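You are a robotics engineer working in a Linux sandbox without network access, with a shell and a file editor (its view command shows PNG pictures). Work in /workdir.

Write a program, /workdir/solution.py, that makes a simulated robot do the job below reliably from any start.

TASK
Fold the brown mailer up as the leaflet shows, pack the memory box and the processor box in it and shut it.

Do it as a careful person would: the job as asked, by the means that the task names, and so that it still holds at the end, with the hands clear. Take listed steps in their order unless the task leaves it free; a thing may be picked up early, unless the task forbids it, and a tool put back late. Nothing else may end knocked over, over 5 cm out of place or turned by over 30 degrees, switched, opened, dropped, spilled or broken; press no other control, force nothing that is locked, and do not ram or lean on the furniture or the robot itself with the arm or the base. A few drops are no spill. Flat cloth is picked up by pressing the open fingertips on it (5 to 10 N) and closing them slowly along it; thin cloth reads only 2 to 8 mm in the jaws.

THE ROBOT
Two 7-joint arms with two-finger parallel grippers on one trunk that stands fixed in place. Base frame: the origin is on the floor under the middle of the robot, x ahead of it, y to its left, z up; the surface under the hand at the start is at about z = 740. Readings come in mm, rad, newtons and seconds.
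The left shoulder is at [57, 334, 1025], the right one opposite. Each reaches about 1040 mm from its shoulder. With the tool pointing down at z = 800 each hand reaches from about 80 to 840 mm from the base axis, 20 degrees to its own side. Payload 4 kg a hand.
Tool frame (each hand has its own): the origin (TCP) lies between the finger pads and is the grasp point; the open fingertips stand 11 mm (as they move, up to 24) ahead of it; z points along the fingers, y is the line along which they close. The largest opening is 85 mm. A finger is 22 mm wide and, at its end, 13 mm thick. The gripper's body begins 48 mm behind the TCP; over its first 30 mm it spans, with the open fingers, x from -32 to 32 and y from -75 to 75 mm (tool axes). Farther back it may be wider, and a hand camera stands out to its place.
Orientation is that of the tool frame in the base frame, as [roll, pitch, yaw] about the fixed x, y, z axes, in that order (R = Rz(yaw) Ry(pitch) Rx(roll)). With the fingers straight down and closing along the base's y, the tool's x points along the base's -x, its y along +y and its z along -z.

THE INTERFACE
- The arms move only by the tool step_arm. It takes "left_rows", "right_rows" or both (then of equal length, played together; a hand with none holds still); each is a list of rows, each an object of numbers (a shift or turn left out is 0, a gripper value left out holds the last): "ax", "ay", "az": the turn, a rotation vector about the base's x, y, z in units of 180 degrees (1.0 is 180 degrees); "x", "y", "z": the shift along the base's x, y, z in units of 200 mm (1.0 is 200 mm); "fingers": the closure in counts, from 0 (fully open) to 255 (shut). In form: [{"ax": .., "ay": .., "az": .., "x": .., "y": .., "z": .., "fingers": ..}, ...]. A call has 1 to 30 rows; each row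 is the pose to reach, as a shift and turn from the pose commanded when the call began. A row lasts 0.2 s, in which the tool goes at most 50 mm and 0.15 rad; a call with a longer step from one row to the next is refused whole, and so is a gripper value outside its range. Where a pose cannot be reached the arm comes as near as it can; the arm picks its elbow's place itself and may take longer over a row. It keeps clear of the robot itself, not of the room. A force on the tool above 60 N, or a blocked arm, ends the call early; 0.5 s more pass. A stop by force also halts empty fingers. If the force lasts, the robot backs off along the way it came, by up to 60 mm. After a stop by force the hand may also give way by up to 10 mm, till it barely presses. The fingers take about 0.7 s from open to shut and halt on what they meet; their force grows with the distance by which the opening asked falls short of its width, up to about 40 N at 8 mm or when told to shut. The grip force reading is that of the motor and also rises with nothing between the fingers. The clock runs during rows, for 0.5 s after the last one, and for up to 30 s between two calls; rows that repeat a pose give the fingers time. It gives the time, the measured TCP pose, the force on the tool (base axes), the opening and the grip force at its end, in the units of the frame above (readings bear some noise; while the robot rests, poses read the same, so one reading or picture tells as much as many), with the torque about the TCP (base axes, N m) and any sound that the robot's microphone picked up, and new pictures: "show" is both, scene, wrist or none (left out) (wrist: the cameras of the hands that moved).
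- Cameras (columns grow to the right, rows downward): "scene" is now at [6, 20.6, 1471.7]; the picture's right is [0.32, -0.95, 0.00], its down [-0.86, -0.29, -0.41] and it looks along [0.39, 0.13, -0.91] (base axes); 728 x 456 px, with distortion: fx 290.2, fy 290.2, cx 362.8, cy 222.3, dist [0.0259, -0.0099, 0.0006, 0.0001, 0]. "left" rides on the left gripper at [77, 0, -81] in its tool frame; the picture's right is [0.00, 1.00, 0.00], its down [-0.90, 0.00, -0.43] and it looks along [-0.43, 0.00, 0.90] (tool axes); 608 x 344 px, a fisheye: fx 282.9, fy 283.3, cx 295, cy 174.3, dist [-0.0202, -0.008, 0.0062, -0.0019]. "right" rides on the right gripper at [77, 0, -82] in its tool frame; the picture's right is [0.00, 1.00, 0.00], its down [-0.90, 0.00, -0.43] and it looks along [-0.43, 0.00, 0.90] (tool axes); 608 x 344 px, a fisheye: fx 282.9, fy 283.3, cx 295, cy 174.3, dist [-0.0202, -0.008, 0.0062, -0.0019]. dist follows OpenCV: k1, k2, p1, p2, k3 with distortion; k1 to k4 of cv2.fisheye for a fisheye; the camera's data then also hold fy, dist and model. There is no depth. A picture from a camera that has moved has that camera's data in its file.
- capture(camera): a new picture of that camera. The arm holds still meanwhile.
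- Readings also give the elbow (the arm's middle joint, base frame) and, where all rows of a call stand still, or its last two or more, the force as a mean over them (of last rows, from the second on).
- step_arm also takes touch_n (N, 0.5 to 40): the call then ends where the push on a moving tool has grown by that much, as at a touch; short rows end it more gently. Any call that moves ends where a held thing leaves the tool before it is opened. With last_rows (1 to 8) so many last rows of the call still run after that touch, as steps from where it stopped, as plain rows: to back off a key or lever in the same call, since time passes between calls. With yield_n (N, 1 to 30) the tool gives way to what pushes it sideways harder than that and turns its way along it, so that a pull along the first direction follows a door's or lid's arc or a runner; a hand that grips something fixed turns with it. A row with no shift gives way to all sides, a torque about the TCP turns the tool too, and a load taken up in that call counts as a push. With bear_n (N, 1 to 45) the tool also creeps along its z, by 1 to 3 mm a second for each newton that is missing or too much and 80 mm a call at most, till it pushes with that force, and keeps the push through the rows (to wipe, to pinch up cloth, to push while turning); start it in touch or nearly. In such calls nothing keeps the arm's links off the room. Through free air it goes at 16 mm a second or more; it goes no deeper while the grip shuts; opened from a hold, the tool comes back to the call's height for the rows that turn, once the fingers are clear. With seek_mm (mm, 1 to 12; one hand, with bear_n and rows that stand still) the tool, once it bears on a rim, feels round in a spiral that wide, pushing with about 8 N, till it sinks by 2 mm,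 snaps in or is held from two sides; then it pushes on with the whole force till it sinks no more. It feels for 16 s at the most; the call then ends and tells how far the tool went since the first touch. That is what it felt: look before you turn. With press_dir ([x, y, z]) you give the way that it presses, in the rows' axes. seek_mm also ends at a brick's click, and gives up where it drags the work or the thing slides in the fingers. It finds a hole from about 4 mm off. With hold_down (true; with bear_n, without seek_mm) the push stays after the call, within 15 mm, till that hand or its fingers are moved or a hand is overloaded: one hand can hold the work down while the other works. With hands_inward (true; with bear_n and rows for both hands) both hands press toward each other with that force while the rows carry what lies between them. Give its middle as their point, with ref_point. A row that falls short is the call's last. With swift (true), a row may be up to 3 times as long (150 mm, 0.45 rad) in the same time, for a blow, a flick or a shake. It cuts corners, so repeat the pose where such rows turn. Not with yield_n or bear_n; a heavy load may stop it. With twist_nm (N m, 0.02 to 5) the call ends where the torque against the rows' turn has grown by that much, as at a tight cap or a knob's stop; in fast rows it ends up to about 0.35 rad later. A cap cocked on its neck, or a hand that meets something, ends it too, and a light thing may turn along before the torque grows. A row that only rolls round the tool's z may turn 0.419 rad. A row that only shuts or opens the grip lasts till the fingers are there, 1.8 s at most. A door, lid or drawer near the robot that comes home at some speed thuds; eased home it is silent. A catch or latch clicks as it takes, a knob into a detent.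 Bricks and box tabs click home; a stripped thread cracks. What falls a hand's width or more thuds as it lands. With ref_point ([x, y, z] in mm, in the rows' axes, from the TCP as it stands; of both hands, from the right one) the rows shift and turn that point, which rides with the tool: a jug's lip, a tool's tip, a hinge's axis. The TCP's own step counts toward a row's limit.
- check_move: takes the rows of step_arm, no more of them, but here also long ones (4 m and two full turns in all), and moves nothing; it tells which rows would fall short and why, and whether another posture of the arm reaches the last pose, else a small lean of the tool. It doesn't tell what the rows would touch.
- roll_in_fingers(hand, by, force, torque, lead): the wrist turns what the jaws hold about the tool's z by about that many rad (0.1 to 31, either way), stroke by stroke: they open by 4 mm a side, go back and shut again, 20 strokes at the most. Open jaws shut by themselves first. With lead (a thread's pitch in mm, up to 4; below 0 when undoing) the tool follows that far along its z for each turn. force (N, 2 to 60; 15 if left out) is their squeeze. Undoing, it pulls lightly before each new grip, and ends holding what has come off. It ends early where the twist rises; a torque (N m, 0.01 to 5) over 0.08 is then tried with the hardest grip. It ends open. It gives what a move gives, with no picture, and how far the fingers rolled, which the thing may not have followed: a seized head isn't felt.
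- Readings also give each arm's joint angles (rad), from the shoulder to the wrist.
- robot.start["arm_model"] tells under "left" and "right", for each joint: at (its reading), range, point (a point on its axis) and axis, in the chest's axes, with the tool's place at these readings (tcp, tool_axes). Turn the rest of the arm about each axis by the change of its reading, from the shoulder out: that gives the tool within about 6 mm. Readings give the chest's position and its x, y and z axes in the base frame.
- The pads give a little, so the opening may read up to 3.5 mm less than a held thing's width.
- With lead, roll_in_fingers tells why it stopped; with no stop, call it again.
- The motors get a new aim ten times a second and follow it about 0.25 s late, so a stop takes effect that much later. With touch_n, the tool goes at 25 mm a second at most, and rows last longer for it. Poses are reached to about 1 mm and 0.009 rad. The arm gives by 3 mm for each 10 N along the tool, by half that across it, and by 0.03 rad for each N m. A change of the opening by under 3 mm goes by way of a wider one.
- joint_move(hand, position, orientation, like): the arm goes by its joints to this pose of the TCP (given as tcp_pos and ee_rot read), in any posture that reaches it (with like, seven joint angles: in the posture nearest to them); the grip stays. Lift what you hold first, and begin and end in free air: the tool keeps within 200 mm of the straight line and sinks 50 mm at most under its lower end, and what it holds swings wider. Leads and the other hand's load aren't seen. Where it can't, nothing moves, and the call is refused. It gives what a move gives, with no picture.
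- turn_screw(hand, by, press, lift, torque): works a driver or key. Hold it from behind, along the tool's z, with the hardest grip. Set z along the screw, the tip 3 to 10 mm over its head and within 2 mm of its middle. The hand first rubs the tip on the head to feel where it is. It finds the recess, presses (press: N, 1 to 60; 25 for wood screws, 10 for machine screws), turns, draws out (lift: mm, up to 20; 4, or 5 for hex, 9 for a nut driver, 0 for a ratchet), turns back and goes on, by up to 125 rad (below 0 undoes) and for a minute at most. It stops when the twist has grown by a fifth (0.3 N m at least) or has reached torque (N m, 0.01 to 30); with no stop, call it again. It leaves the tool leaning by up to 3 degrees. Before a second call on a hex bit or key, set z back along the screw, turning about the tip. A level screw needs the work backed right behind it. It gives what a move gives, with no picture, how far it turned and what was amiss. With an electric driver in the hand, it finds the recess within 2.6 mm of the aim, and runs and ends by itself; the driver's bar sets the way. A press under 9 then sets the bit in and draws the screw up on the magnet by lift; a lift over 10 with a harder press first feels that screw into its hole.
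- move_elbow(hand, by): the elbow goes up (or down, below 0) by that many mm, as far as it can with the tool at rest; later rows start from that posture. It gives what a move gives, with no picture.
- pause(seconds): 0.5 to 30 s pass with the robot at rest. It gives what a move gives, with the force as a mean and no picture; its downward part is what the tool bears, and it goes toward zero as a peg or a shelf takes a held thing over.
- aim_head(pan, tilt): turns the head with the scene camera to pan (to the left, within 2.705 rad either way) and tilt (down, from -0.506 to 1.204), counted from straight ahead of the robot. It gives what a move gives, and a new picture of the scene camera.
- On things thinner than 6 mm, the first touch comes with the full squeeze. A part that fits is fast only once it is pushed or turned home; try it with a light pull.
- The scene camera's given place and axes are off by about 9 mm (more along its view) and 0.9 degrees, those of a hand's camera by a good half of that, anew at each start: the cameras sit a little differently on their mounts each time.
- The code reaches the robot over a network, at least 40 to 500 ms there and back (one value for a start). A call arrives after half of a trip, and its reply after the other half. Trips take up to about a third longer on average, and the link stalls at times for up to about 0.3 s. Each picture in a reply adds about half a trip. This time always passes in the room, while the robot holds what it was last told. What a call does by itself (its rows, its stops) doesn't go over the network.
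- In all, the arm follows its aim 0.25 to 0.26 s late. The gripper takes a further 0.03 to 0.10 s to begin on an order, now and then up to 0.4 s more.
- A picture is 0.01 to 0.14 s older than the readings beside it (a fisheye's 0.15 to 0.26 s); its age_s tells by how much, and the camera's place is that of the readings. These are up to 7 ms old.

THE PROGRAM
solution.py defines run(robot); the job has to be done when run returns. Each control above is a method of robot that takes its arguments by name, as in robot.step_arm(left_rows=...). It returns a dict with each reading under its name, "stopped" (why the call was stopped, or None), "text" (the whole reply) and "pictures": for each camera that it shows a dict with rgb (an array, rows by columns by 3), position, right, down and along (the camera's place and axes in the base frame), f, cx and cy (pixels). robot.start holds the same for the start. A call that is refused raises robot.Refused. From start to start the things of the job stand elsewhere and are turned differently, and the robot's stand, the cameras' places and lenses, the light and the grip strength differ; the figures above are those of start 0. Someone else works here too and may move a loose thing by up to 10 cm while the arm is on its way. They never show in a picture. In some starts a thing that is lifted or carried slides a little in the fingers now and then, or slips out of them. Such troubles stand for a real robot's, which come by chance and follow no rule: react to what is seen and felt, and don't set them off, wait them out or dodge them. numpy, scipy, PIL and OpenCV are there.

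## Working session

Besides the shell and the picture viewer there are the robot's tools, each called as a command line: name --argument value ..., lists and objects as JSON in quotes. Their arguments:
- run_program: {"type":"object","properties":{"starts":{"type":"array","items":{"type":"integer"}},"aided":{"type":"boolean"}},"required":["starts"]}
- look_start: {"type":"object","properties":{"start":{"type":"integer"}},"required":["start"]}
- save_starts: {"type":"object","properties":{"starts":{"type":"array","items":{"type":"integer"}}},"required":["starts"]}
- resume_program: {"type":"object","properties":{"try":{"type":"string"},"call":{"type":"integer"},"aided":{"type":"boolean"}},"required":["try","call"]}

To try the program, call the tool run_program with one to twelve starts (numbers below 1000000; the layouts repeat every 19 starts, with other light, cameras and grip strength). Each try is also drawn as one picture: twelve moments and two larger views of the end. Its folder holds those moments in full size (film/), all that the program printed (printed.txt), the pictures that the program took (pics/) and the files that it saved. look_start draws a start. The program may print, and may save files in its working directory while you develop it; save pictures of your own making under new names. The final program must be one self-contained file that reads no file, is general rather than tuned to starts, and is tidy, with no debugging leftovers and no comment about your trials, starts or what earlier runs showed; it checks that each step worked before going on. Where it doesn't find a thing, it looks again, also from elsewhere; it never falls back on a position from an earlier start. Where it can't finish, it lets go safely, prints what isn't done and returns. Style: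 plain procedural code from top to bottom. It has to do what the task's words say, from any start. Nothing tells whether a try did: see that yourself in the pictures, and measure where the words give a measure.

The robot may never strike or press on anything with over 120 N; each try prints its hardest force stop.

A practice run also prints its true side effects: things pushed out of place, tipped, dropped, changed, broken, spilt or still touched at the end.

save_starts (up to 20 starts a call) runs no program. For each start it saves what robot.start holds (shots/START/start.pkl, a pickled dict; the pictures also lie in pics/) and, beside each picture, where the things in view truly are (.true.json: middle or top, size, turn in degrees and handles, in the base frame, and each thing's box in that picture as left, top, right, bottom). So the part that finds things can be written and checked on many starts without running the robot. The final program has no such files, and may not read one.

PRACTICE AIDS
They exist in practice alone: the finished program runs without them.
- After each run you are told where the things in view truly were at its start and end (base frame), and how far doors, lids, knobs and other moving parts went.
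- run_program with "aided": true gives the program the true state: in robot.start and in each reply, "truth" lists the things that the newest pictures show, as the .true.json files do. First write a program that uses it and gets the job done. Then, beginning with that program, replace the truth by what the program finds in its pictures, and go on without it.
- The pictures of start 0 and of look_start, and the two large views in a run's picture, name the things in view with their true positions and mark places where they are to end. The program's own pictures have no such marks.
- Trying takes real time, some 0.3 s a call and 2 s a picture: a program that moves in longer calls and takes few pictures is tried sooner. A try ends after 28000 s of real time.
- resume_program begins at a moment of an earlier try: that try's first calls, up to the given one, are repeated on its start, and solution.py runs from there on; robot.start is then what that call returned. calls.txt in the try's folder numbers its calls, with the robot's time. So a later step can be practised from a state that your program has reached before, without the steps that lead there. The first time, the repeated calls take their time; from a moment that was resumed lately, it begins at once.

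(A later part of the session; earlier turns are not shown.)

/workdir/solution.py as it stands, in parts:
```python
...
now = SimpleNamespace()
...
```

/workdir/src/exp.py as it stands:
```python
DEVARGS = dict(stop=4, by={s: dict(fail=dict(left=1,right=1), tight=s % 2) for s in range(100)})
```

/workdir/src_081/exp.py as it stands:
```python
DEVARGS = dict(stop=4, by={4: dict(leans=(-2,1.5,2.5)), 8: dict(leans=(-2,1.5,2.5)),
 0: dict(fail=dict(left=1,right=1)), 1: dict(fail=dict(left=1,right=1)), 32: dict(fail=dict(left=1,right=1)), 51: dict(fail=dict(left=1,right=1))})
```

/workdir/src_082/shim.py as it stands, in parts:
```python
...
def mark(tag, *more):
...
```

```bash
cd /workdir && sed -n 850,1327p solution.py
```

```text
def feel_table():
    """Measures the table's height by a touch on the blank."""
    come_down('right', at((0, 0, 26), outward('right', 0), fingers=SHUT), 90)
    touched = move('right', [at((0, 0, -15), outward('right', 0))], 4, 0, touch_n=2)
    height = fingertip('right')[2] - 2
    move('right', [at((0, 0, 120), outward('right', 0))], 45, 0)
    if not touched or height > 10:
        raise Trouble('the table is not where it was expected')
    now.table += height


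def lay_out():
    """Brings the blank to the place for folding, with its lid away from the robot."""
    now.back = leaflet_foot(find_blank())
    target = vec(np.clip(now.back - 306, 324, 470), -125, -90)
    clear_the_way(target)
    for _ in range(12):
        off = to_base(PIVOT) - to_base(PIVOT, target)
        if abs(wrap(now.place[2] - target[2])) < 4 and abs(off[0]) < 5 and abs(off[1]) < 12:
            now.place[2] = wrap(now.place[2])
            return
        drag_blank(target, SPOTS)
        find_blank()
    raise Trouble('the blank could not be drawn into place')


# ---------------------------------------------------------------- walls

SET_TIME = 9           # seconds for which a crease is held over, so that it springs back less


def aside(hand, out=150, w=130, lean=42):
    """Takes a hand to where its camera sees the whole mailer."""
    come_down(hand, at((SIDE[hand] * out, -15, w), outward(hand, lean), fingers=SHUT), 100)


def watch(hand, *guesses, out=150):
    aside(hand, out)
    look(hand, *guesses)


def steady(hand, point, lean, newtons):
    """Holds the mailer down with one hand, and makes sure with the other that it lies where it did."""
    for _ in range(3):
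        before = now.place
        hold(hand, point, lean, newtons, 100)
        watch(OTHER[hand])
        if length(now.place[:2] - before[:2]) < 8:
            return
    raise Trouble('the mailer does not stay in its place')


def raise_edge(hand, edge, inward, width, reach, angle, lean=0):
    """Presses the fingertip against the edge of a panel that lies at a low angle and draws it up by friction,
    then gets a lower hold and pushes the panel over, till the finger is reach mm short of the crease."""
    tool = leaning(lean, 0, inward if inward[0] else -V)
    face = (NOSE if tool[:, 0] @ inward > 0 else HEEL) + 7.5 * np.sign(lean) * np.sign(-tool[2, 1]) * V
    come_down(hand, at(edge - 5 * inward + 4 * UP, tool, face, SHUT), 90)
    if move(hand, [shifted(hand, -8 * UP)], 2, 0, touch_n=2):
        expect(fingertip(hand, face)[2] < 2.5, 'the %s hand met something beside the mailer' % hand)
    else:
        move(hand, [at(edge - 5 * inward, tool, face)])
    start = now.aim[hand]
    for first, last in [(0, 30), (8, 54)] if angle < 10 else [(min(angle, 35), 56)]:
        arc = first + (last - first) * np.linspace(0, 1, 10) ** 1.5
        step = (10 + width * (1 - cos(first))) * inward
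        for _ in range(6):
            move(hand, [shifted(hand, step)], 3, 3)
            push = -force(hand) @ inward
            push -= 0.7 * max(force(hand)[2], 0) * (push < 5)
            if 5.5 < push < 11:
                break
            step = np.clip((8 - push) * 0.65, -5, 5) * inward
        expect((fingertip(hand, face) - edge) @ inward < 12 + width * (1 - cos(first + 15)),
               'the %s hand missed the edge of the card' % hand)
        pressed = to_mailer(now.aim[hand][0] + now.aim[hand][1] @ face)
        move(hand, [at(pressed + width * (UP * (sin(a) - sin(arc[0])) - inward * (cos(a) - cos(arc[0]))), tool, face)
                    for a in arc[1:]], rest=0)
        if first == 0:
            move(hand, [raised(start, 24), start], 9, 1)
    move(hand, [at(edge + (width - reach) * inward + 27 * UP, tool, face)], 5, 1, touch_n=11)
    move(hand, [at(edge - 10 * inward + 40 * UP, tool, face), at(edge - 10 * inward + 80 * UP, tool, face)], 20, 0)


def raise_front_wall():
    steady('right', (25, 20, 2), 40, 37)
    now.second_look = 'left', {'front': 35}
    raise_edge('left', vec(-30, -106.7, 0), V, 55.6, -5, now.angles['front'])
    watch('left', {'front': 48})
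    expect(now.angles['front'] > 35, 'the front wall could not be raised')


def raise_flap():
    aside('right')
    steady('left', (-25, 20, 2), 40, 37)
    now.second_look = 'right', {'flap': 35}
    raise_edge('right', vec(10, 258, 0), -V, 51.3, -8, now.angles['flap'], 10)
    watch('right', {'flap': 50})
    expect(now.angles['flap'] > 42, 'the flap could not be raised')


def flap_pinched(wall, fingers=None):
    """Where the fingers hold the upright flap when the lid and the back wall stand at an angle."""
    reach = 155.6 + min(1.5, wall / 40)
    return at((10, 51.1 + reach * cos(wall), 9 + reach * sin(wall)), leaning(0, 0, -U), fingers=fingers)


def fold_back_wall():
    """Carries the flap over the mailer, which takes the lid and the back wall along."""
    steady('left', (-134, -2, 2), 38, 39)
    come_down('right', flap_pinched(0, closure(80)), 90)
    grip('right', SHUT)
    expect(gap('right') > 1, 'the flap could not be gripped')
    move('right', [flap_pinched(wall) for wall in list(range(10, 151, 10)) + [156, 161]], 20)
    wait(SET_TIME)
    move('right', [flap_pinched(wall) for wall in (150, 135, 120, 105, 94, 88)], 20)
    grip('right', closure(34))
    move('right', [shifted('right', 10 * UP), shifted('right', 75 * UP)], 30, 0)
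    move('right', [at((150, 20, 220), outward('right', 30), fingers=SHUT)], 45, 0)
    watch('right', {'back': 83, 'lid': 6, 'flap': -17, 'left back ear': -6, 'right back ear': -6})
    expect(now.angles['back'] > 70, 'the back wall did not stay up')


def make_room():
    """Slides the mailer away from the robot, into the room that the lid has left."""
    if now.place[0] < 390:
        let_up('left')
        drag_blank(vec(435, *now.place[1:]), SPOTS[:2])
        watch('right')


def fold_front_wall():
    hold_for_side('left')
    tool = leaning(0, 0, -V)
    come_down('left', at((-30, -115, 28), tool, fingers=SHUT), 100)
    move('left', [at((-30, v, w), tool) for v, w in ((-80, 34), (-62, 40), (-42, 41), (-28, 32), (-24, 24), (-23, 21))])
    wait(SET_TIME)
    move('left', [at((-30, v, w), tool) for v, w in ((-24, 24), (-28, 32), (-42, 41), (-70, 42), (-85, 90))], 15, 0)
    watch('left', {'front': 89, 'left front ear': -11, 'right front ear': -11})
    expect(now.angles['front'] > 70, 'the front wall did not stay up')


def hold_for_side(hand):
    """Holds the mailer down with the other hand, so that this one can work on its own side."""
    if OTHER[hand] not in now.holding:
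        if hand == 'right':
            steady('left', (-24, -8, 2), 28, 30)
        elif now.angles['right outer'] > 45:
            steady('right', (64, -8, 55), 76, 35)
        else:
            steady('right', (132, 0, 2), 38, 39)


def fold_ears(hand):
    side = SIDE[hand]
    hold_for_side(hand)
    for end in (-1, 1):
        def spot(u, inside):
            swing = 20 * np.clip((20 - inside) / 45, 0, 1) * (end < 0)
            return at((side * u, end * (52 - inside), 15),
                      leaning(side * 62 * cos(swing), 62 * sin(swing), -vec(side * cos(swing), sin(swing), 0)), fingers=SHUT)

        if end < 0:
            come_down(hand, spot(122, -42), 75)
        else:
            move(hand, [spot(145, 28), spot(145, -32), spot(122, -34)], 30, 0)
        move(hand, [spot(*p) for p in ((122, -15), (118, 5), (106, 21), (90, 29), (76, 30), (62, 26))])
        wait(SET_TIME)
        move(hand, [spot(90, 29), spot(130, 29)], 20, 0)
    move(hand, [at((side * 175, 0, 70), outward(hand, 50))], 30, 0)
    ears = hand + ' front ear', hand + ' back ear'
    watch(hand, {'front': 83, 'back': 81, **dict.fromkeys(ears, 87)})
    expect(min(now.angles[ear] for ear in ears) > 55, 'the %s ears did not stay in' % hand)
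    now.ears_in.add(hand)


def raise_inner_wall(hand):
    side = SIDE[hand]
    raise_edge(hand, vec(side * 203.3, 0, 0), -side * U, 57, 15, now.angles[hand + ' inner'])
    now.angles[hand + ' top'] = 5
    watch(hand, {hand + ' inner': 27}, out=235)
    expect(now.angles[hand + ' inner'] + now.angles[hand + ' top'] > 22, 'the %s side could not be raised' % hand)


def in_box(hand, out, w, lean=0, corner=TIP):
    return at((SIDE[hand] * out, -6, w), outward(hand, lean, -5), corner)


def hold_from_afar(hand):
    """Holds the mailer down with the other hand where it leaves this one room to stand upright in the box."""
    if hand == 'left':
        hold_for_side(hand)
    elif 'left' not in now.holding or fingertip('left')[0] > -100:
        hold('left', (-130, -12, 2), 35, 35)


def side_at(hand, outer, top, inner):
    return {hand + ' outer': outer, hand + ' top': top, hand + ' inner': inner}


def open_side_wall(hand):
    """Presses a side wall that has sprung half open flat again, so that it can be rolled anew."""
    hold_from_afar(hand)
    come_down(hand, at((SIDE[hand] * 60, 0, 58), outward(hand, 0), HEEL, SHUT), 110)
    way = (90, 58, 0), (112, 53, 0), (135, 36, 0), (160, 22, 15), (178, 8, 25), (186, 2.5, 30)
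    move(hand, [at((SIDE[hand] * out, 0, w), outward(hand, lean), HEEL) for out, w, lean in way])
    wait(SET_TIME)
    move(hand, [at((SIDE[hand] * out, 0, w), outward(hand, 10), HEEL) for out, w in ((160, 25), (135, 50), (125, 100))], 15, 0)
    let_up('left', 90)
    watch(hand, side_at(hand, 20, 14, 32), out=235)
    expect(now.angles[hand + ' outer'] < 40, 'the %s side wall could not be opened again' % hand)


def lay_side_wall(hand):
    """Gets under the raised inner wall and stands the side wall up. The fingertip's lower edge then takes over,
    nearer to the crease, where it draws the outer wall upright as it lays the inner wall over the box."""
    def on_arc(radius, a):
        return at((SIDE[hand] * (85.7 + radius * cos(a)), -0.06 * a, 1 + radius * sin(a)), outward(hand, 40, -a / 20), NOSE, SHUT)

    hold_for_side(hand)
    come_down(hand, on_arc(127.5, 7.9), 100)
    arc = (108, 9.6), (99, 16), (95, 25), (93, 35), (91, 45), (87, 55), (83, 65), (80, 75), (79, 85)
    way = [on_arc(*spot) for spot in arc] + [in_box(hand, 100, 65, 40, HEEL)]
    expect(not move(hand, way, rest=0, touch_n=14), 'the %s side wall did not give way' % hand)
    move(hand, [in_box(hand, *spot, HEEL) for spot in ((86, 65.5, 40), (74, 64.5, 38), (63, 62.5, 34), (54, 59, 30))], rest=1)


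def roll_side_wall(hand):
    """Rolls the inner wall down inside."""
    way = [in_box(hand, *spot, HEEL) for spot in ((51, 52, 28), (50, 45, 25), (51, 36, 15), (53, 30, 5))]
    way += [in_box(hand, out, 27) for out in (51, 58, 66)]
    expect(not move(hand, way, 7, touch_n=16), 'the %s inner wall did not go down' % hand)


def push_inner_wall(hand, lean):
    """Pushes the inner wall against the ears with the fingertip leading, so that its tab stands over the slot."""
    for out in np.arange(70.5, 79, 1.5):
        move(hand, [in_box(hand, out, 25, -lean)], 3)
        if -SIDE[hand] * force(hand)[0] > 4 and out > 71:
            break
    expect(-SIDE[hand] * force(hand)[0] > 2, 'the %s inner wall is not in the box' % hand)


def press_side_wall(hand, newtons):
    """Presses on the wall's top with the ledge of the finger, till the tab clicks or the force is reached."""
    while not now.clicked and force(hand)[2] < newtons:
        expect(fingertip(hand)[2] > 12, 'the %s side wall slipped from under the finger' % hand)
        move(hand, [shifted(hand, -2.5 * UP)], 3)


def on_ears(w, width):
    return at((-78, 1, w), outward('left', 80), vec(-11, 0, tip_reach(width)), closure(width))


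def square_walls():
    """Draws the front and back walls upright by their left ears, with jaws that close as they press on them."""
    come_down('left', on_ears(62, 46), 90)
    expect(force('right')[2] > 4, 'the right side wall slipped from under the finger')
    now.ears_in.discard('left')
    play({'left': [on_ears(57, 46), on_ears(54, 46)] + [on_ears(53 - 0.7 * k - 0.02 * k * k, 46 - 3.1 * k)
                                                        for k in (*range(15), 14, 14)]})


def lock_side_wall(hand, lean):
    """One attempt to bring the tab into its slot. The first wall goes home only when the front and back stand upright."""
    hold_from_afar(hand)
    push_inner_wall(hand, lean)
    if hand == 'right':
        press_side_wall(hand, 10)
        if not now.clicked:
            square_walls()
    press_side_wall(hand, 19)


def fold_side_wall(hand):
    if hand not in now.ears_in:
        fold_ears(hand)
    outer, top, inner = (now.angles[name] for name in side_at(hand, 0, 0, 0))
    now.clicked = False
    now.second_look = hand, {}, side_at(hand, 45, 30, 60), side_at(hand, 88, 55, 75)
    if outer + top + inner < 22:
        hold_for_side(hand)
        raise_inner_wall(hand)
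    if outer < 75 and top + inner > 68:
        open_side_wall(hand)
    if outer < 75:
        lay_side_wall(hand)
    hold_from_afar(hand)
    if outer >= 75:
        come_down(hand, in_box(hand, 54, 59, 30, HEEL), 100)
    roll_side_wall(hand)
    for lean in 1.5, 2, 1, 2.5:
        if not now.clicked:
            lock_side_wall(hand, lean)
    move(hand, [in_box(hand, 70, 27), in_box(hand, 55, 40), in_box(hand, 55, 100)], 15)
    expect(now.clicked, 'the %s side wall did not lock' % hand)
    hold(hand, (SIDE[hand] * 64, -8, 55), 76, 35, 100)
    now.angles.update(side_at(hand, 90, 95, 85))
    watch('left')


# ---------------------------------------------------------------- the lid

LID_HINGE, LID_UP, LID_IN = vec(0, 56, 56.8), vec(0, cos(85), sin(85)), vec(0, -sin(85), cos(85))


def on_lid(u, up, inward=0):
    return LID_HINGE + u * U + up * LID_UP + inward * LID_IN


def from_side(hand, up=LID_UP, lean=75):
    """Tool axes that reach in from the hand's own side, with the jaws astride a panel that rises along up."""
    return axes(-SIDE[hand] * sin(lean) * U - cos(lean) * up, up)


def crimp_wing(hand):
    """Sweeps a wing over with the front finger and squeezes it against the lid."""
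    def spot(out, inward):
        return at(on_lid(SIDE[hand] * (77.5 + out), 60, inward - 18), from_side(hand), vec(0, 0, 21.5), closure(36))

    move(hand, [spot(80, -22), spot(42, -22)], 30, 0)
    sweep = [spot(*p) for p in ((41.5, -11), (39, 1), (32, 14), (21, 23), (7, 27), (-7, 25), (-18, 21), (-28, 19))]
    expect(not move(hand, sweep, 9, touch_n=12), 'the %s wing did not give way' % hand)
    play({hand: [shifted(hand, vec(0, 0, 0), closure(width)) for width in (28, 20, 14, 12, 12, 12)]})
    grip(hand, closure(36), 3)
    move(hand, [spot(0, 21), spot(60, 19)], 15, 0)


def bend_flap():
    tool = axes(-LID_UP, -U)
    move('right', [at(on_lid(130, 165, -30), from_side('right'), fingers=SHUT), at(on_lid(10, 172, -52), tool),
                   at(on_lid(10, 130, -46), tool)], 40, 0)
    move('right', [at(on_lid(10, 99.6 + up, inward), tool) for up, inward in ((30, -5), (24, 10), (12, 22), (2, 26), (-5, 25))])
    move('right', [at(on_lid(10, 120, 20), tool), at(on_lid(10, 160, 10), tool), at(on_lid(150, 160, 30), outward('right', 42))], 25, 0)


def at_flap_edge(u, above=0, fingers=None):
    along, normal = LID_UP * cos(55) + LID_IN * sin(55), LID_IN * cos(55) - LID_UP * sin(55)
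    return at(on_lid(u, 99.6) + 33 * along - above * normal, from_side('right', along, 88), fingers=fingers)


def fold_right_wing_and_flap():
    """The left hand steadies the lid meanwhile."""
    watch('left')
    tool = from_side('left')
    move('left', [at(on_lid(-167, 50), tool, fingers=closure(40)), at(on_lid(-132, 45), tool), at(on_lid(-63.5, 30), tool)], 25)
    grip('left', SHUT)
    expect(gap('left') > 1, 'the lid could not be gripped')
    now.angles.update(back=86, lid=-1)
    watch('right')
    if now.angles['right wing'] < 75:
        move('right', [at((170, 80, 200), from_side('right'))], 40, 0)
        crimp_wing('right')
    if now.angles['flap'] < 35:
        bend_flap()
    watch('right', {'right wing': 90, 'flap': 50})
    expect(now.angles['right wing'] > 70 and now.angles['flap'] > 30, 'the right wing and the flap did not stay folded')


def fold_left_wing():
    """The right hand steadies the flap meanwhile."""
    move('right', [at_flap_edge(150, 0, closure(40)), at_flap_edge(110), at_flap_edge(52)], 30)
    grip('right', SHUT)
    expect(gap('right') > 1, 'the flap could not be gripped')
    if gap('left') > 1 and gap('left') < 10:
        grip('left', closure(36))
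        move('left', [at(on_lid(-147, 50), from_side('left'))], 25, 0)
    watch('left')
    move('left', [at(on_lid(-160, 60, -20), from_side('left'))], 40, 0)
    crimp_wing('left')
    grip('right', closure(40))
    move('right', [at_flap_edge(120)], 25, 0)
    watch('left', {'left wing': 90, 'flap': 50, 'lid': 3})
    expect(now.angles['left wing'] > 70, 'the left wing did not stay folded')


def slope(angle):
    """The direction toward the front at an angle above the level."""
    return vec(0, -cos(angle), sin(angle))


def astride(point, toward, width, lean=55):
    """The left jaws, coming from the side, with one fingertip at a point and the other at a distance from it."""
    tool = axes(sin(lean) * U - cos(lean) * vec(0, toward[2], -toward[1]), U)
    return at(point + toward * width / 2, tool, vec(-11, 0, tip_reach(width)), closure(width))


def at_lid_corner(lid, flap, u=-25, off=0):
    """One fingertip on the lid and one on the flap, so that the jaws set the angle between them."""
    corner = vec(u, 53, 57) + 99.6 * slope(lid)
    on_top = corner - 37 * slope(lid) + slope(lid + 90)
    across = corner + 28 * slope(lid - flap) + slope(lid - flap + 90) - on_top
    toward = across / length(across)
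    return astride(on_top + off * slope(lid + 70), toward, length(across), np.interp(lid, [55, 92], [55, 72]))


def shut_lid():
    """Brings the lid down with the flap bent in far enough to pass the front wall, and presses it home."""
    come_down('right', at((150, -36, 100), outward('right', 80), HEEL, SHUT), 100)
    hold('right', (80, -36, 57), 80, 25, 70)
    look('left')
    rise = 180 - now.angles['back'] - now.angles['lid']
    way = [(lid, flap) for lid, flap in ((102, 40), (92, 42), (84, 46), (75, 52), (68, 62), (61, 75), (54, 88), (47, 98),
                                         (40, 104), (33, 105), (27, 105), (21, 104)) if lid < max(rise + 22, 22)]
    move('left', [at_lid_corner(*way[0], -150, 12), at_lid_corner(*way[0], off=12)], 25, 0)
    move('left', [at_lid_corner(*pair) for pair in way])
    let_up('right', 25)
    move('right', [shifted('right', vec(80, 0, 10)), shifted('right', vec(230, 0, 90))], 45, 0)
    move('left', [astride(vec(-15, 53, 57) + reach * slope(lid) + slope(lid + 90), slope(toward), width)
                  for lid, reach, toward, width in ((20, 62.6, -18, 48), (18, 62.6, -5, 56), (16, 64, 10, 60), (10, 68, 12, 50),
                                                    (4, 74, 12, 40))], 7)
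    move('left', [shifted('left', -20 * UP)], 2, 0, touch_n=8)
    went_home = fingertip('left')[2] < 73
    wait(5)
    move('left', [shifted('left', 60 * UP)], 8, 0)
    aside('left', 160, 110, 65)
    now.angles['flap'] = 90
    look('left', {'front': 88, 'back': 90, 'lid': 90})
    expect(went_home and now.angles['back'] + now.angles['lid'] > 168, 'the lid did not stay shut')


# ---------------------------------------------------------------- the job

def persist(step, *arguments):
    """Runs a step. When it does not work, frees both hands, looks again and starts it anew."""
    for _ in range(4):
        now.second_look = ('left',)
        try:
            return step(*arguments)
        except (Trouble, now.robot.Refused):
            let_go()
            if step in (get_ready, lay_out):
                for hand in HANDS:
                    stand_by(hand)
            else:
                watch(*now.second_look)
    return step(*arguments)


def get_ready():
    for hand in HANDS:
        stand_by(hand)
    now.robot.aim_head(pan=HEAD[0], tilt=HEAD[1])
    find_blank()
    feel_table()
    stand_by('right')
    calibrate()


def run(robot):
    now.robot, now.reply, now.aim = robot, robot.start, {}
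    now.holding, now.ears_in, now.clicked = set(), set(), False
    now.table, now.place, now.angles = 740.0, vec(0, 0, 0), dict.fromkeys(CREASES, 0.0)
    now.mounts = {camera: np.zeros(6) for camera in MOUNT_SPREAD}
    for hand in HANDS:
        trust_readings(hand)
    jobs = [
        ('laying the blank out', [(get_ready,), (lay_out,)]),
        ('the front and back walls', [(raise_front_wall,), (raise_flap,), (fold_back_wall,), (make_room,), (fold_front_wall,)]),
        ('the ears', [(fold_ears, 'left'), (fold_ears, 'right')]),
        ('the side walls', [(fold_side_wall, 'right'), (fold_side_wall, 'left')]),
        ('packing the memory box', [(pack, 'memory box', 2)]),
        ('packing the processor box', [(pack, 'processor box', 2 + BOX_HEIGHT)]),
        ('the wings and the flap', [(fold_right_wing_and_flap,), (fold_left_wing,)]),
        ('shutting the lid', [(shut_lid,)]),
    ]
    try:
        while jobs:
            for step in jobs[0][1]:
                persist(*step)
            jobs.pop(0)
        print('The mailer is folded, packed and shut.')
    except (Trouble, robot.Refused) as trouble:
        print('Stopped: %s. Not done: %s.' % (trouble, ', '.join(name for name, _ in jobs)))
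        with suppress(Trouble, robot.Refused):
            let_go()
```

```bash
cd /workdir && cp -r src src_086_experiment && rm -rf src && cp -r src_082 src && cat dev/final.sh dev/b.sh && cat src/6_run.py && cat src/exp.py && bash dev/final.sh tmp/check.py && cmp tmp/check.py final_083.py && echo rebuilt_same
```

```text
#!/bin/bash
# builds the final program into $1 (default solution.py)
cd /workdir/src && cat [0-9]_*.py | grep -v '#dev$' > ../${1:-solution.py} && python3 -m py_compile ../${1:-solution.py} && grep -nE "DEV|mark\(|seen\(|save\(|dev" ../${1:-solution.py}
#!/bin/bash
# b.sh [experiment file]: builds the dev solution
cd /workdir/src && cat [0-9]_*.py shim.py ${1:-exp.py} > ../solution.py && python3 -m py_compile ../solution.py


# ---------------------------------------------------------------- the job

def persist(step, *arguments):
    """Runs a step. When it does not work, frees both hands, looks again and starts it anew."""
    for _ in range(4):
        now.second_look = ('left',)
        try:
            return step(*arguments)
        except (Trouble, now.robot.Refused):
            mark('TROUBLE', sys.exc_info()[1])  #dev
            let_go()
            if step in (get_ready, lay_out):
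                for hand in HANDS:
                    stand_by(hand)
            else:
                watch(*now.second_look)
    return step(*arguments)


def get_ready():
    for hand in HANDS:
        stand_by(hand)
    now.robot.aim_head(pan=HEAD[0], tilt=HEAD[1])
    find_blank()
    feel_table()
    stand_by('right')
    calibrate()


def run(robot):
    now.robot, now.reply, now.aim = robot, robot.start, {}
    now.holding, now.ears_in, now.clicked = set(), set(), False
    now.table, now.place, now.angles = 740.0, vec(0, 0, 0), dict.fromkeys(CREASES, 0.0)
    now.mounts = {camera: np.zeros(6) for camera in MOUNT_SPREAD}
    for hand in HANDS:
        trust_readings(hand)
    jobs = [
        ('laying the blank out', [(get_ready,), (lay_out,)]),
        ('the front and back walls', [(raise_front_wall,), (raise_flap,), (fold_back_wall,), (make_room,), (fold_front_wall,)]),
        ('the ears', [(fold_ears, 'left'), (fold_ears, 'right')]),
        ('the side walls', [(fold_side_wall, 'right'), (fold_side_wall, 'left')]),
        ('packing the memory box', [(pack, 'memory box', 2)]),
        ('packing the processor box', [(pack, 'processor box', 2 + BOX_HEIGHT)]),
        ('the wings and the flap', [(fold_right_wing_and_flap,), (fold_left_wing,)]),
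        ('shutting the lid', [(shut_lid,)]),
    ]
    jobs = dev_jobs(robot, jobs)  #dev
    try:
        while jobs:
            for step in jobs[0][1]:
                persist(*step)
            save(str(DEV.total - len(jobs)))  #dev
            jobs.pop(0)
        print('The mailer is folded, packed and shut.')
    except (Trouble, robot.Refused) as trouble:
        print('Stopped: %s. Not done: %s.' % (trouble, ', '.join(name for name, _ in jobs)))
        with suppress(Trouble, robot.Refused):
            let_go()
DEVARGS = {}
```

```bash
cd /workdir && python3 - <<'E'
p='src/6_run.py'
s=open(p).read()
s=s.replace("""        except (Trouble, now.robot.Refused):
            mark('TROUBLE', sys.exc_info()[1])  #dev
""","""        except (Trouble, now.robot.Refused) as trouble:
            print('Trying again: %s.' % trouble)
            mark('TROUBLE', trouble)  #dev
""")
s=s.replace("""    except (Trouble, robot.Refused) as trouble:
        print('Stopped""","""    except Exception as trouble:
        print('Stopped""")
open(p,'w').write(s)
E
bash dev/final.sh; diff final_083.py solution.py; cp solution.py final_087.py; cp -r src src_087
```

```text
1281c1281,1282
<         except (Trouble, now.robot.Refused):
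---
>         except (Trouble, now.robot.Refused) as trouble:
>             print('Trying again: %s.' % trouble)
1324c1325
<     except (Trouble, robot.Refused) as trouble:
---
>     except Exception as trouble:
```

run_program --starts '[76,77,78,79,80,81,82,83,84,85,86,87]'

```text
start 76: the program ran to its end; ended at 852 s after 351 calls; force stops 0; side effects: none; picture: runs/087_start76/film.png
truly, at the start (base frame, mm): brown mailer middle [383.0, -87.0, 741.0], turned -55.0 degrees; memory box middle [308.0, 270.0, 748.0], turned -96.0 degrees; brown mailer inside top [386.0, -84.0, 742.0], turned -55.0 degrees; processor box middle [418.0, 173.0, 748.0], turned 90.0 degrees; brown mailer right back ear middle [507.0, -128.0, 741.0], turned to 0.0 degrees (shut 90.0, open 0.0); brown mailer right wall top middle [466.0, -204.0, 741.0], turned to -0.0 degrees (shut 90.0, open 0.0); brown mailer right outer wall middle [448.0, -180.0, 741.0], turned to -0.0 degrees (shut 90.0, open 0.0); brown mailer right inner wall middle [483.0, -228.0, 741.0], turned to -0.0 degrees (shut 90.0, open 0.0); brown mailer right lid wing middle [568.0, -75.0, 741.0], turned to 0.0 degrees (shut 90.0, open 0.0); brown mailer back wall middle [447.0, -41.0, 741.0], turned to -0.0 degrees (shut 90.0, open 0.0); brown mailer right front ear middle [380.0, -217.0, 741.0], turned to -0.0 degrees (shut 90.0, open 0.0); brown mailer lid middle [511.0, 4.0, 741.0], turned to -0.0 degrees (shut 90.0, open 0.0); rubber stamp middle [635.0, 265.0, 779.0], turned -100.0 degrees; leaflet middle [770.0, -21.0, 873.0], turned -91.0 degrees; brown mailer left lid wing middle [455.0, 85.0, 741.0], turned to 0.0 degrees (shut 90.0, open 0.0); brown mailer front wall middle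 [318.0, -132.0, 741.0], turned to 0.0 degrees (shut 90.0, open 0.0)
truly, at the end (base frame, mm): brown mailer left wall top middle [410.0, -53.0, 797.0], turned to 95.0 degrees (shut 90.0, open 0.0); brown mailer left outer wall middle [410.0, -51.0, 769.0], turned to 89.5 degrees (shut 90.0, open 0.0); brown mailer left inner wall middle [410.0, -56.0, 769.0], turned to 84.3 degrees (shut 90.0, open 0.0); brown mailer left lid wing middle [410.0, -60.0, 774.0], turned to 91.8 degrees (shut 90.0, open 0.0); brown mailer lid middle [410.0, -137.0, 795.0], turned to 91.0 degrees (shut 90.0, open 0.0); brown mailer tuck flap middle [360.0, -137.0, 768.0], turned to 88.5 degrees (shut 90.0, open 0.0); brown mailer back wall middle [460.0, -137.0, 769.0], turned to 91.4 degrees (shut 90.0, open 0.0); brown mailer front wall middle [358.0, -137.0, 769.0], turned to 87.8 degrees (shut 90.0, open 0.0); brown mailer right wall top middle [410.0, -221.0, 797.0], turned to 96.0 degrees (shut 90.0, open 0.0); brown mailer right outer wall middle [410.0, -223.0, 769.0], turned to 89.6 degrees (shut 90.0, open 0.0); brown mailer right inner wall middle [410.0, -218.0, 769.0], turned to 83.2 degrees (shut 90.0, open 0.0); rubber stamp middle [635.0, 265.0, 779.0], turned -100.0 degrees; leaflet middle [770.0, -21.0, 873.0], turned -91.0 degrees; key switch middle [395.0, 424.0, 756.0], turned -90.0 degrees; key switch middle [439.0, 424.0, 756.0], turned -90.0 degrees; key switch middle [351.0, 424.0, 756.0], turned -90.0 degrees
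truly, parts that move: brown mailer right back ear turns from 90 (shut) to 0 (open) degrees: 0 at the start, -4.9 to 146.6 on the way, 90 at the end; brown mailer right wall top turns from 90 (shut) to 0 (open) degrees: -0 at the start, -0.3 to 97.2 on the way, 96 at the end; brown mailer right outer wall turns from 90 (shut) to 0 (open) degrees: -0 at the start, -0.2 to 90.5 on the way, 89.6 at the end; brown mailer right inner wall turns from 90 (shut) to 0 (open) degrees: -0 at the start, -0 to 128.6 on the way, 83.2 at the end; brown mailer right lid wing turns from 90 (shut) to 0 (open) degrees: 0 at the start, 0 to 169.8 on the way, 92.9 at the end; brown mailer back wall turns from 90 (shut) to 0 (open) degrees: -0 at the start, -0 to 148 on the way, 91.4 at the end; brown mailer right front ear turns from 90 (shut) to 0 (open) degrees: -0 at the start, -26.4 to 147.6 on the way, 89.4 at the end; brown mailer lid turns from 90 (shut) to 0 (open) degrees: -0 at the start, -14.1 to 91 on the way, 91 at the end
Trying again: the flap could not be raised.
The mailer is folded, packed and shut.

start 77: the program ran to its end; ended at 817 s after 381 calls; force stops 0; side effects: none; picture: runs/087_start77/film.png
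truly, at the start (base frame, mm): brown mailer middle [359.0, -205.0, 741.0], turned -64.0 degrees; memory box middle [288.0, 150.0, 748.0], turned -11.0 degrees; brown mailer inside top [363.0, -203.0, 742.0], turned -64.0 degrees; processor box middle [358.0, 28.0, 748.0], turned -179.0 degrees; brown mailer right inner wall middle [436.0, -361.0, 741.0], turned to -0.0 degrees (shut 90.0, open 0.0); brown mailer right wall top middle [423.0, -335.0, 741.0], turned to -0.0 degrees (shut 90.0, open 0.0); brown mailer right outer wall middle [409.0, -308.0, 741.0], turned to -0.0 degrees (shut 90.0, open 0.0); brown mailer right back ear middle [475.0, -266.0, 741.0], turned to 0.0 degrees (shut 90.0, open 0.0); brown mailer right front ear middle [336.0, -334.0, 741.0], turned to -0.0 degrees (shut 90.0, open 0.0); brown mailer right lid wing middle [544.0, -224.0, 741.0], turned to 0.0 degrees (shut 90.0, open 0.0); stapler arm middle [759.0, -445.0, 781.0], turned to -0.0 degrees (shut 0.0, open 9.0); key switch middle [439.0, 274.0, 756.0], turned -90.0 degrees; stapler middle [760.0, -445.0, 756.0], turned 175.0 degrees; key switch middle [395.0, 274.0, 756.0], turned -90.0 degrees; rubber stamp middle [635.0, 115.0, 779.0], turned -100.0 degrees; key switch middle [351.0, 274.0, 756.0], turned -90.0 degrees
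truly, at the end (base frame, mm): brown mailer left wall top middle [402.0, -57.0, 797.0], turned to 94.9 degrees (shut 90.0, open 0.0); brown mailer left outer wall middle [402.0, -54.0, 769.0], turned to 89.5 degrees (shut 90.0, open 0.0); brown mailer left lid wing middle [402.0, -63.0, 774.0], turned to 90.6 degrees (shut 90.0, open 0.0); brown mailer left inner wall middle [402.0, -60.0, 769.0], turned to 84.4 degrees (shut 90.0, open 0.0); brown mailer lid middle [402.0, -140.0, 795.0], turned to 91.0 degrees (shut 90.0, open 0.0); brown mailer back wall middle [453.0, -140.0, 769.0], turned to 91.4 degrees (shut 90.0, open 0.0); brown mailer tuck flap middle [353.0, -141.0, 768.0], turned to 88.5 degrees (shut 90.0, open 0.0); brown mailer front wall middle [350.0, -141.0, 769.0], turned to 86.7 degrees (shut 90.0, open 0.0); key switch middle [395.0, 274.0, 756.0], turned -90.0 degrees; key switch middle [439.0, 274.0, 756.0], turned -90.0 degrees; key switch middle [351.0, 274.0, 756.0], turned -90.0 degrees; rubber stamp middle [635.0, 115.0, 779.0], turned -100.0 degrees; key switch middle [307.0, 274.0, 756.0], turned -90.0 degrees; brown mailer right wall top middle [403.0, -224.0, 797.0], turned to 96.0 degrees (shut 90.0, open 0.0); switch holder middle [373.0, 295.0, 747.0], turned -90.0 degrees; brown mailer right outer wall middle [403.0, -226.0, 769.0], turned to 89.6 degrees (shut 90.0, open 0.0)
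truly, parts that move: brown mailer right inner wall turns from 90 (shut) to 0 (open) degrees: -0 at the start, -0 to 128.5 on the way, 83.2 at the end; brown mailer right wall top turns from 90 (shut) to 0 (open) degrees: -0 at the start, -0.3 to 97.2 on the way, 96 at the end; brown mailer right outer wall turns from 90 (shut) to 0 (open) degrees: -0 at the start, -0.2 to 90.6 on the way, 89.6 at the end; brown mailer right back ear turns from 90 (shut) to 0 (open) degrees: 0 at the start, -5.7 to 145.5 on the way, 90.6 at the end; brown mailer right front ear turns from 90 (shut) to 0 (open) degrees: -0 at the start, -26.5 to 148 on the way, 89.4 at the end; brown mailer right lid wing turns from 90 (shut) to 0 (open) degrees: 0 at the start, 0 to 166.3 on the way, 90.5 at the end; stapler arm turns from 0 (shut) to 9 (open) degrees: -0 at the start, -0 to -0 on the way, -0 at the end; brown mailer front wall turns from 90 (shut) to 0 (open) degrees: 0 at the start, 0 to 151.9 on the way, 86.7 at the end
Trying again: the flap could not be raised.
The mailer is folded, packed and shut.

start 78: the program ran to its end; ended at 875 s after 387 calls; force stops 0; side effects: none; picture: runs/087_start78/film.png
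truly, at the start (base frame, mm): brown mailer middle [535.0, -241.0, 741.0], turned -107.0 degrees; memory box middle [460.0, 62.0, 748.0], turned -97.0 degrees; brown mailer inside top [539.0, -242.0, 742.0], turned -107.0 degrees; processor box middle [625.0, -34.0, 750.0], turned -143.0 degrees; key switch middle [545.0, 224.0, 756.0], turned -90.0 degrees; key switch middle [501.0, 224.0, 756.0], turned -90.0 degrees; key switch middle [589.0, 224.0, 756.0], turned -90.0 degrees; key switch middle [457.0, 224.0, 756.0], turned -90.0 degrees; switch holder middle [523.0, 245.0, 747.0], turned -90.0 degrees; key switch middle [545.0, 266.0, 756.0], turned -90.0 degrees; key switch middle [501.0, 266.0, 756.0], turned -90.0 degrees; key switch middle [589.0, 266.0, 756.0], turned -90.0 degrees; brown mailer right inner wall middle [483.0, -407.0, 741.0], turned to -0.0 degrees (shut 90.0, open 0.0); brown mailer right wall top middle [492.0, -379.0, 741.0], turned to -0.0 degrees (shut 90.0, open 0.0); key switch middle [457.0, 266.0, 756.0], turned -90.0 degrees; brown mailer right outer wall middle [501.0, -350.0, 741.0], turned to -0.0 degrees (shut 90.0, open 0.0)
truly, at the end (base frame, mm): brown mailer middle [474.0, -139.0, 741.0], turned -93.0 degrees; brown mailer left wall top middle [478.0, -55.0, 797.0], turned to 94.7 degrees (shut 90.0, open 0.0); brown mailer left outer wall middle [478.0, -53.0, 769.0], turned to 89.5 degrees (shut 90.0, open 0.0); brown mailer left inner wall middle [478.0, -58.0, 769.0], turned to 84.6 degrees (shut 90.0, open 0.0); brown mailer left lid wing middle [477.0, -63.0, 774.0], turned to 92.9 degrees (shut 90.0, open 0.0); key switch middle [501.0, 224.0, 756.0], turned -90.0 degrees; key switch middle [457.0, 224.0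, 756.0], turned -90.0 degrees; brown mailer lid middle [473.0, -139.0, 795.0], turned to 91.0 degrees (shut 90.0, open 0.0); key switch middle [545.0, 224.0, 756.0], turned -90.0 degrees; brown mailer back wall middle [524.0, -142.0, 769.0], turned to 91.4 degrees (shut 90.0, open 0.0); brown mailer tuck flap middle [424.0, -136.0, 768.0], turned to 88.5 degrees (shut 90.0, open 0.0); brown mailer front wall middle [420.0, -136.0, 769.0], turned to 85.1 degrees (shut 90.0, open 0.0); switch holder middle [523.0, 245.0, 747.0], turned -90.0 degrees; key switch middle [501.0, 266.0, 756.0], turned -90.0 degrees; key switch middle [457.0, 266.0, 756.0], turned -90.0 degrees; key switch middle [545.0, 266.0, 756.0], turned -90.0 degrees
truly, parts that move: brown mailer right inner wall turns from 90 (shut) to 0 (open) degrees: -0 at the start, -0 to 129 on the way, 83.1 at the end; brown mailer right wall top turns from 90 (shut) to 0 (open) degrees: -0 at the start, -0.2 to 97.3 on the way, 96.1 at the end; brown mailer right outer wall turns from 90 (shut) to 0 (open) degrees: -0 at the start, -0.2 to 90.6 on the way, 89.6 at the end; brown mailer right front ear turns from 90 (shut) to 0 (open) degrees: -0 at the start, -24.7 to 148.1 on the way, 89.4 at the end; brown mailer right back ear turns from 90 (shut) to 0 (open) degrees: 0 at the start, -1.2 to 142.7 on the way, 90 at the end; brown mailer right lid wing turns from 90 (shut) to 0 (open) degrees: 0 at the start, 0 to 163.2 on the way, 88.9 at the end; brown mailer front wall turns from 90 (shut) to 0 (open) degrees: -0 at the start, -0 to 151.3 on the way, 85.1 at the end; brown mailer back wall turns from 90 (shut) to 0 (open) degrees: 0 at the start, 0 to 146.6 on the way, 91.4 at the end
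The mailer is folded, packed and shut.

start 79: the program ran to its end; ended at 778 s after 380 calls; force stops 0; side effects: none; picture: runs/087_start79/film.png
truly, at the start (base frame, mm): brown mailer middle [448.0, -145.0, 741.0], turned 166.0 degrees; memory box middle [324.0, 71.0, 748.0], turned 5.0 degrees; brown mailer inside top [447.0, -149.0, 742.0], turned 166.0 degrees; processor box middle [430.0, 112.0, 748.0], turned 155.0 degrees; brown mailer left back ear middle [532.0, -246.0, 741.0], turned to 0.0 degrees (shut 90.0, open 0.0); brown mailer back wall middle [429.0, -222.0, 741.0], turned to -0.0 degrees (shut 90.0, open 0.0); brown mailer left lid wing middle [505.0, -322.0, 741.0], turned to 0.0 degrees (shut 90.0, open 0.0); brown mailer lid middle [410.0, -297.0, 741.0], turned to -0.0 degrees (shut 90.0, open 0.0); key switch middle [489.0, 274.0, 756.0], turned -90.0 degrees; key switch middle [445.0, 274.0, 756.0], turned -90.0 degrees; brown mailer left outer wall middle [559.0, -173.0, 741.0], turned to -0.0 degrees (shut 90.0, open 0.0); rubber stamp middle [685.0, 115.0, 779.0], turned -100.0 degrees; key switch middle [489.0, 316.0, 756.0], turned -90.0 degrees; brown mailer left wall top middle [588.0, -180.0, 741.0], turned to -0.0 degrees (shut 90.0, open 0.0); brown mailer tuck flap middle [392.0, -370.0, 741.0], turned to -0.0 degrees (shut 90.0, open 0.0); key switch middle [401.0, 274.0, 756.0], turned -90.0 degrees
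truly, at the end (base frame, mm): brown mailer left wall top middle [393.0, -52.0, 797.0], turned to 94.9 degrees (shut 90.0, open 0.0); brown mailer left outer wall middle [393.0, -50.0, 769.0], turned to 89.5 degrees (shut 90.0, open 0.0); brown mailer left lid wing middle [392.0, -58.0, 774.0], turned to 89.3 degrees (shut 90.0, open 0.0); brown mailer left inner wall middle [393.0, -55.0, 769.0], turned to 84.3 degrees (shut 90.0, open 0.0); brown mailer lid middle [387.0, -136.0, 795.0], turned to 91.0 degrees (shut 90.0, open 0.0); brown mailer tuck flap middle [338.0, -132.0, 768.0], turned to 88.5 degrees (shut 90.0, open 0.0); brown mailer front wall middle [335.0, -132.0, 769.0], turned to 87.0 degrees (shut 90.0, open 0.0); brown mailer back wall middle [438.0, -139.0, 769.0], turned to 91.4 degrees (shut 90.0, open 0.0); key switch middle [401.0, 274.0, 756.0], turned -90.0 degrees; key switch middle [357.0, 274.0, 756.0], turned -90.0 degrees; key switch middle [445.0, 274.0, 756.0], turned -90.0 degrees; switch holder middle [423.0, 295.0, 747.0], turned -90.0 degrees; brown mailer right wall top middle [382.0, -219.0, 797.0], turned to 95.8 degrees (shut 90.0, open 0.0); brown mailer right outer wall middle [382.0, -221.0, 769.0], turned to 89.6 degrees (shut 90.0, open 0.0); key switch middle [401.0, 316.0, 756.0], turned -90.0 degrees; brown mailer right inner wall middle [382.0, -216.0, 769.0], turned to 83.4 degrees (shut 90.0, open 0.0)
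truly, parts that move: brown mailer left back ear turns from 90 (shut) to 0 (open) degrees: 0 at the start, -18.4 to 152.1 on the way, 89.5 at the end; brown mailer back wall turns from 90 (shut) to 0 (open) degrees: -0 at the start, -0 to 148.7 on the way, 91.4 at the end; brown mailer left lid wing turns from 90 (shut) to 0 (open) degrees: 0 at the start, -1.5 to 165.8 on the way, 89.3 at the end; brown mailer lid turns from 90 (shut) to 0 (open) degrees: -0 at the start, -11.4 to 91 on the way, 91 at the end; brown mailer left outer wall turns from 90 (shut) to 0 (open) degrees: -0 at the start, -0.6 to 90.6 on the way, 89.5 at the end; brown mailer left wall top turns from 90 (shut) to 0 (open) degrees: -0 at the start, -0.3 to 97 on the way, 94.9 at the end; brown mailer tuck flap turns from 90 (shut) to 0 (open) degrees: -0 at the start, -77.1 to 111.3 on the way, 88.5 at the end; brown mailer right lid wing turns from 90 (shut) to 0 (open) degrees: 0 at the start, 0 to 166.3 on the way, 89.5 at the end
Trying again: the flap could not be raised.
The mailer is folded, packed and shut.

start 80: the program ran to its end; ended at 705 s after 334 calls; force stops 0; side effects: none; picture: runs/087_start80/film.png
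truly, at the start (base frame, mm): brown mailer middle [385.0, -75.0, 741.0], turned -95.0 degrees; memory box middle [566.0, 289.0, 748.0], turned 109.0 degrees; brown mailer inside top [389.0, -75.0, 742.0], turned -95.0 degrees; processor box middle [592.0, 172.0, 748.0], turned -65.0 degrees; brown mailer lid middle [541.0, -88.0, 741.0], turned to -0.0 degrees (shut 90.0, open 0.0); brown mailer right lid wing middle [534.0, -186.0, 741.0], turned to 0.0 degrees (shut 90.0, open 0.0); brown mailer back wall middle [464.0, -82.0, 741.0], turned to -0.0 degrees (shut 90.0, open 0.0); brown mailer tuck flap middle [616.0, -95.0, 741.0], turned to -0.0 degrees (shut 90.0, open 0.0); brown mailer right back ear middle [453.0, -187.0, 741.0], turned to 0.0 degrees (shut 90.0, open 0.0); brown mailer left lid wing middle [551.0, 9.0, 741.0], turned to 0.0 degrees (shut 90.0, open 0.0); brown mailer left back ear middle [471.0, 24.0, 741.0], turned to 0.0 degrees (shut 90.0, open 0.0); brown mailer right outer wall middle [376.0, -189.0, 741.0], turned to -0.0 degrees (shut 90.0, open 0.0); brown mailer right wall top middle [373.0, -219.0, 741.0], turned to -0.0 degrees (shut 90.0, open 0.0); brown mailer right inner wall middle [371.0, -248.0, 741.0], turned to -0.0 degrees (shut 90.0, open 0.0); brown mailer left outer wall middle [395.0, 38.0, 741.0], turned to -0.0 degrees (shut 90.0, open 0.0); key switch middle [495.0, 424.0, 756.0], turned -90.0 degrees
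truly, at the end (base frame, mm): brown mailer left wall top middle [436.0, -50.0, 797.0], turned to 94.9 degrees (shut 90.0, open 0.0); brown mailer left outer wall middle [436.0, -47.0, 769.0], turned to 89.5 degrees (shut 90.0, open 0.0); brown mailer left lid wing middle [435.0, -55.0, 774.0], turned to 88.9 degrees (shut 90.0, open 0.0); brown mailer left inner wall middle [436.0, -52.0, 769.0], turned to 84.4 degrees (shut 90.0, open 0.0); brown mailer lid middle [429.0, -133.0, 795.0], turned to 91.0 degrees (shut 90.0, open 0.0); brown mailer front wall middle [378.0, -129.0, 769.0], turned to 88.6 degrees (shut 90.0, open 0.0); brown mailer back wall middle [479.0, -137.0, 769.0], turned to 91.4 degrees (shut 90.0, open 0.0); brown mailer right wall top middle [423.0, -217.0, 797.0], turned to 96.1 degrees (shut 90.0, open 0.0); brown mailer right outer wall middle [422.0, -219.0, 769.0], turned to 89.6 degrees (shut 90.0, open 0.0); brown mailer right inner wall middle [423.0, -214.0, 769.0], turned to 83.1 degrees (shut 90.0, open 0.0); rubber stamp middle [735.0, 265.0, 779.0], turned -100.0 degrees; key switch middle [451.0, 424.0, 756.0], turned -90.0 degrees; key switch middle [407.0, 424.0, 756.0], turned -90.0 degrees; key switch middle [495.0, 424.0, 756.0], turned -90.0 degrees; key switch middle [539.0, 424.0, 756.0], turned -90.0 degrees; switch holder middle [473.0, 445.0, 747.0], turned -90.0 degrees
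truly, parts that move: brown mailer lid turns from 90 (shut) to 0 (open) degrees: -0 at the start, -14.8 to 91 on the way, 91 at the end; brown mailer right lid wing turns from 90 (shut) to 0 (open) degrees: 0 at the start, 0 to 166 on the way, 89.5 at the end; brown mailer back wall turns from 90 (shut) to 0 (open) degrees: -0 at the start, -0 to 147.7 on the way, 91.4 at the end; brown mailer tuck flap turns from 90 (shut) to 0 (open) degrees: -0 at the start, -78.4 to 110.5 on the way, 88.6 at the end; brown mailer right back ear turns from 90 (shut) to 0 (open) degrees: 0 at the start, -1.2 to 144.2 on the way, 90 at the end; brown mailer left lid wing turns from 90 (shut) to 0 (open) degrees: 0 at the start, -1.4 to 163.6 on the way, 88.9 at the end; brown mailer left back ear turns from 90 (shut) to 0 (open) degrees: 0 at the start, -14.6 to 152.4 on the way, 89.5 at the end; brown mailer right outer wall turns from 90 (shut) to 0 (open) degrees: -0 at the start, -0.2 to 90.6 on the way, 89.6 at the end
The mailer is folded, packed and shut.

start 81: the program ran to its end; ended at 772 s after 374 calls; force stops 0; side effects: none; picture: runs/087_start81/film.png
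truly, at the start (base frame, mm): brown mailer middle [529.0, -91.0, 741.0], turned 83.0 degrees; memory box middle [392.0, 112.0, 748.0], turned 77.0 degrees; brown mailer inside top [525.0, -90.0, 742.0], turned 83.0 degrees; processor box middle [517.0, 202.0, 748.0], turned -149.0 degrees; key switch middle [495.0, 324.0, 756.0], turned -90.0 degrees; key switch middle [451.0, 324.0, 756.0], turned -90.0 degrees; key switch middle [539.0, 324.0, 756.0], turned -90.0 degrees; key switch middle [407.0, 324.0, 756.0], turned -90.0 degrees; key switch middle [495.0, 366.0, 756.0], turned -90.0 degrees; switch holder middle [473.0, 345.0, 747.0], turned -90.0 degrees; key switch middle [451.0, 366.0, 756.0], turned -90.0 degrees; key switch middle [539.0, 366.0, 756.0], turned -90.0 degrees; key switch middle [407.0, 366.0, 756.0], turned -90.0 degrees; brown mailer left back ear middle [439.0, -185.0, 741.0], turned to 0.0 degrees (shut 90.0, open 0.0); brown mailer back wall middle [450.0, -80.0, 741.0], turned to -0.0 degrees (shut 90.0, open 0.0); brown mailer left lid wing middle [359.0, -168.0, 741.0], turned to 0.0 degrees (shut 90.0, open 0.0)
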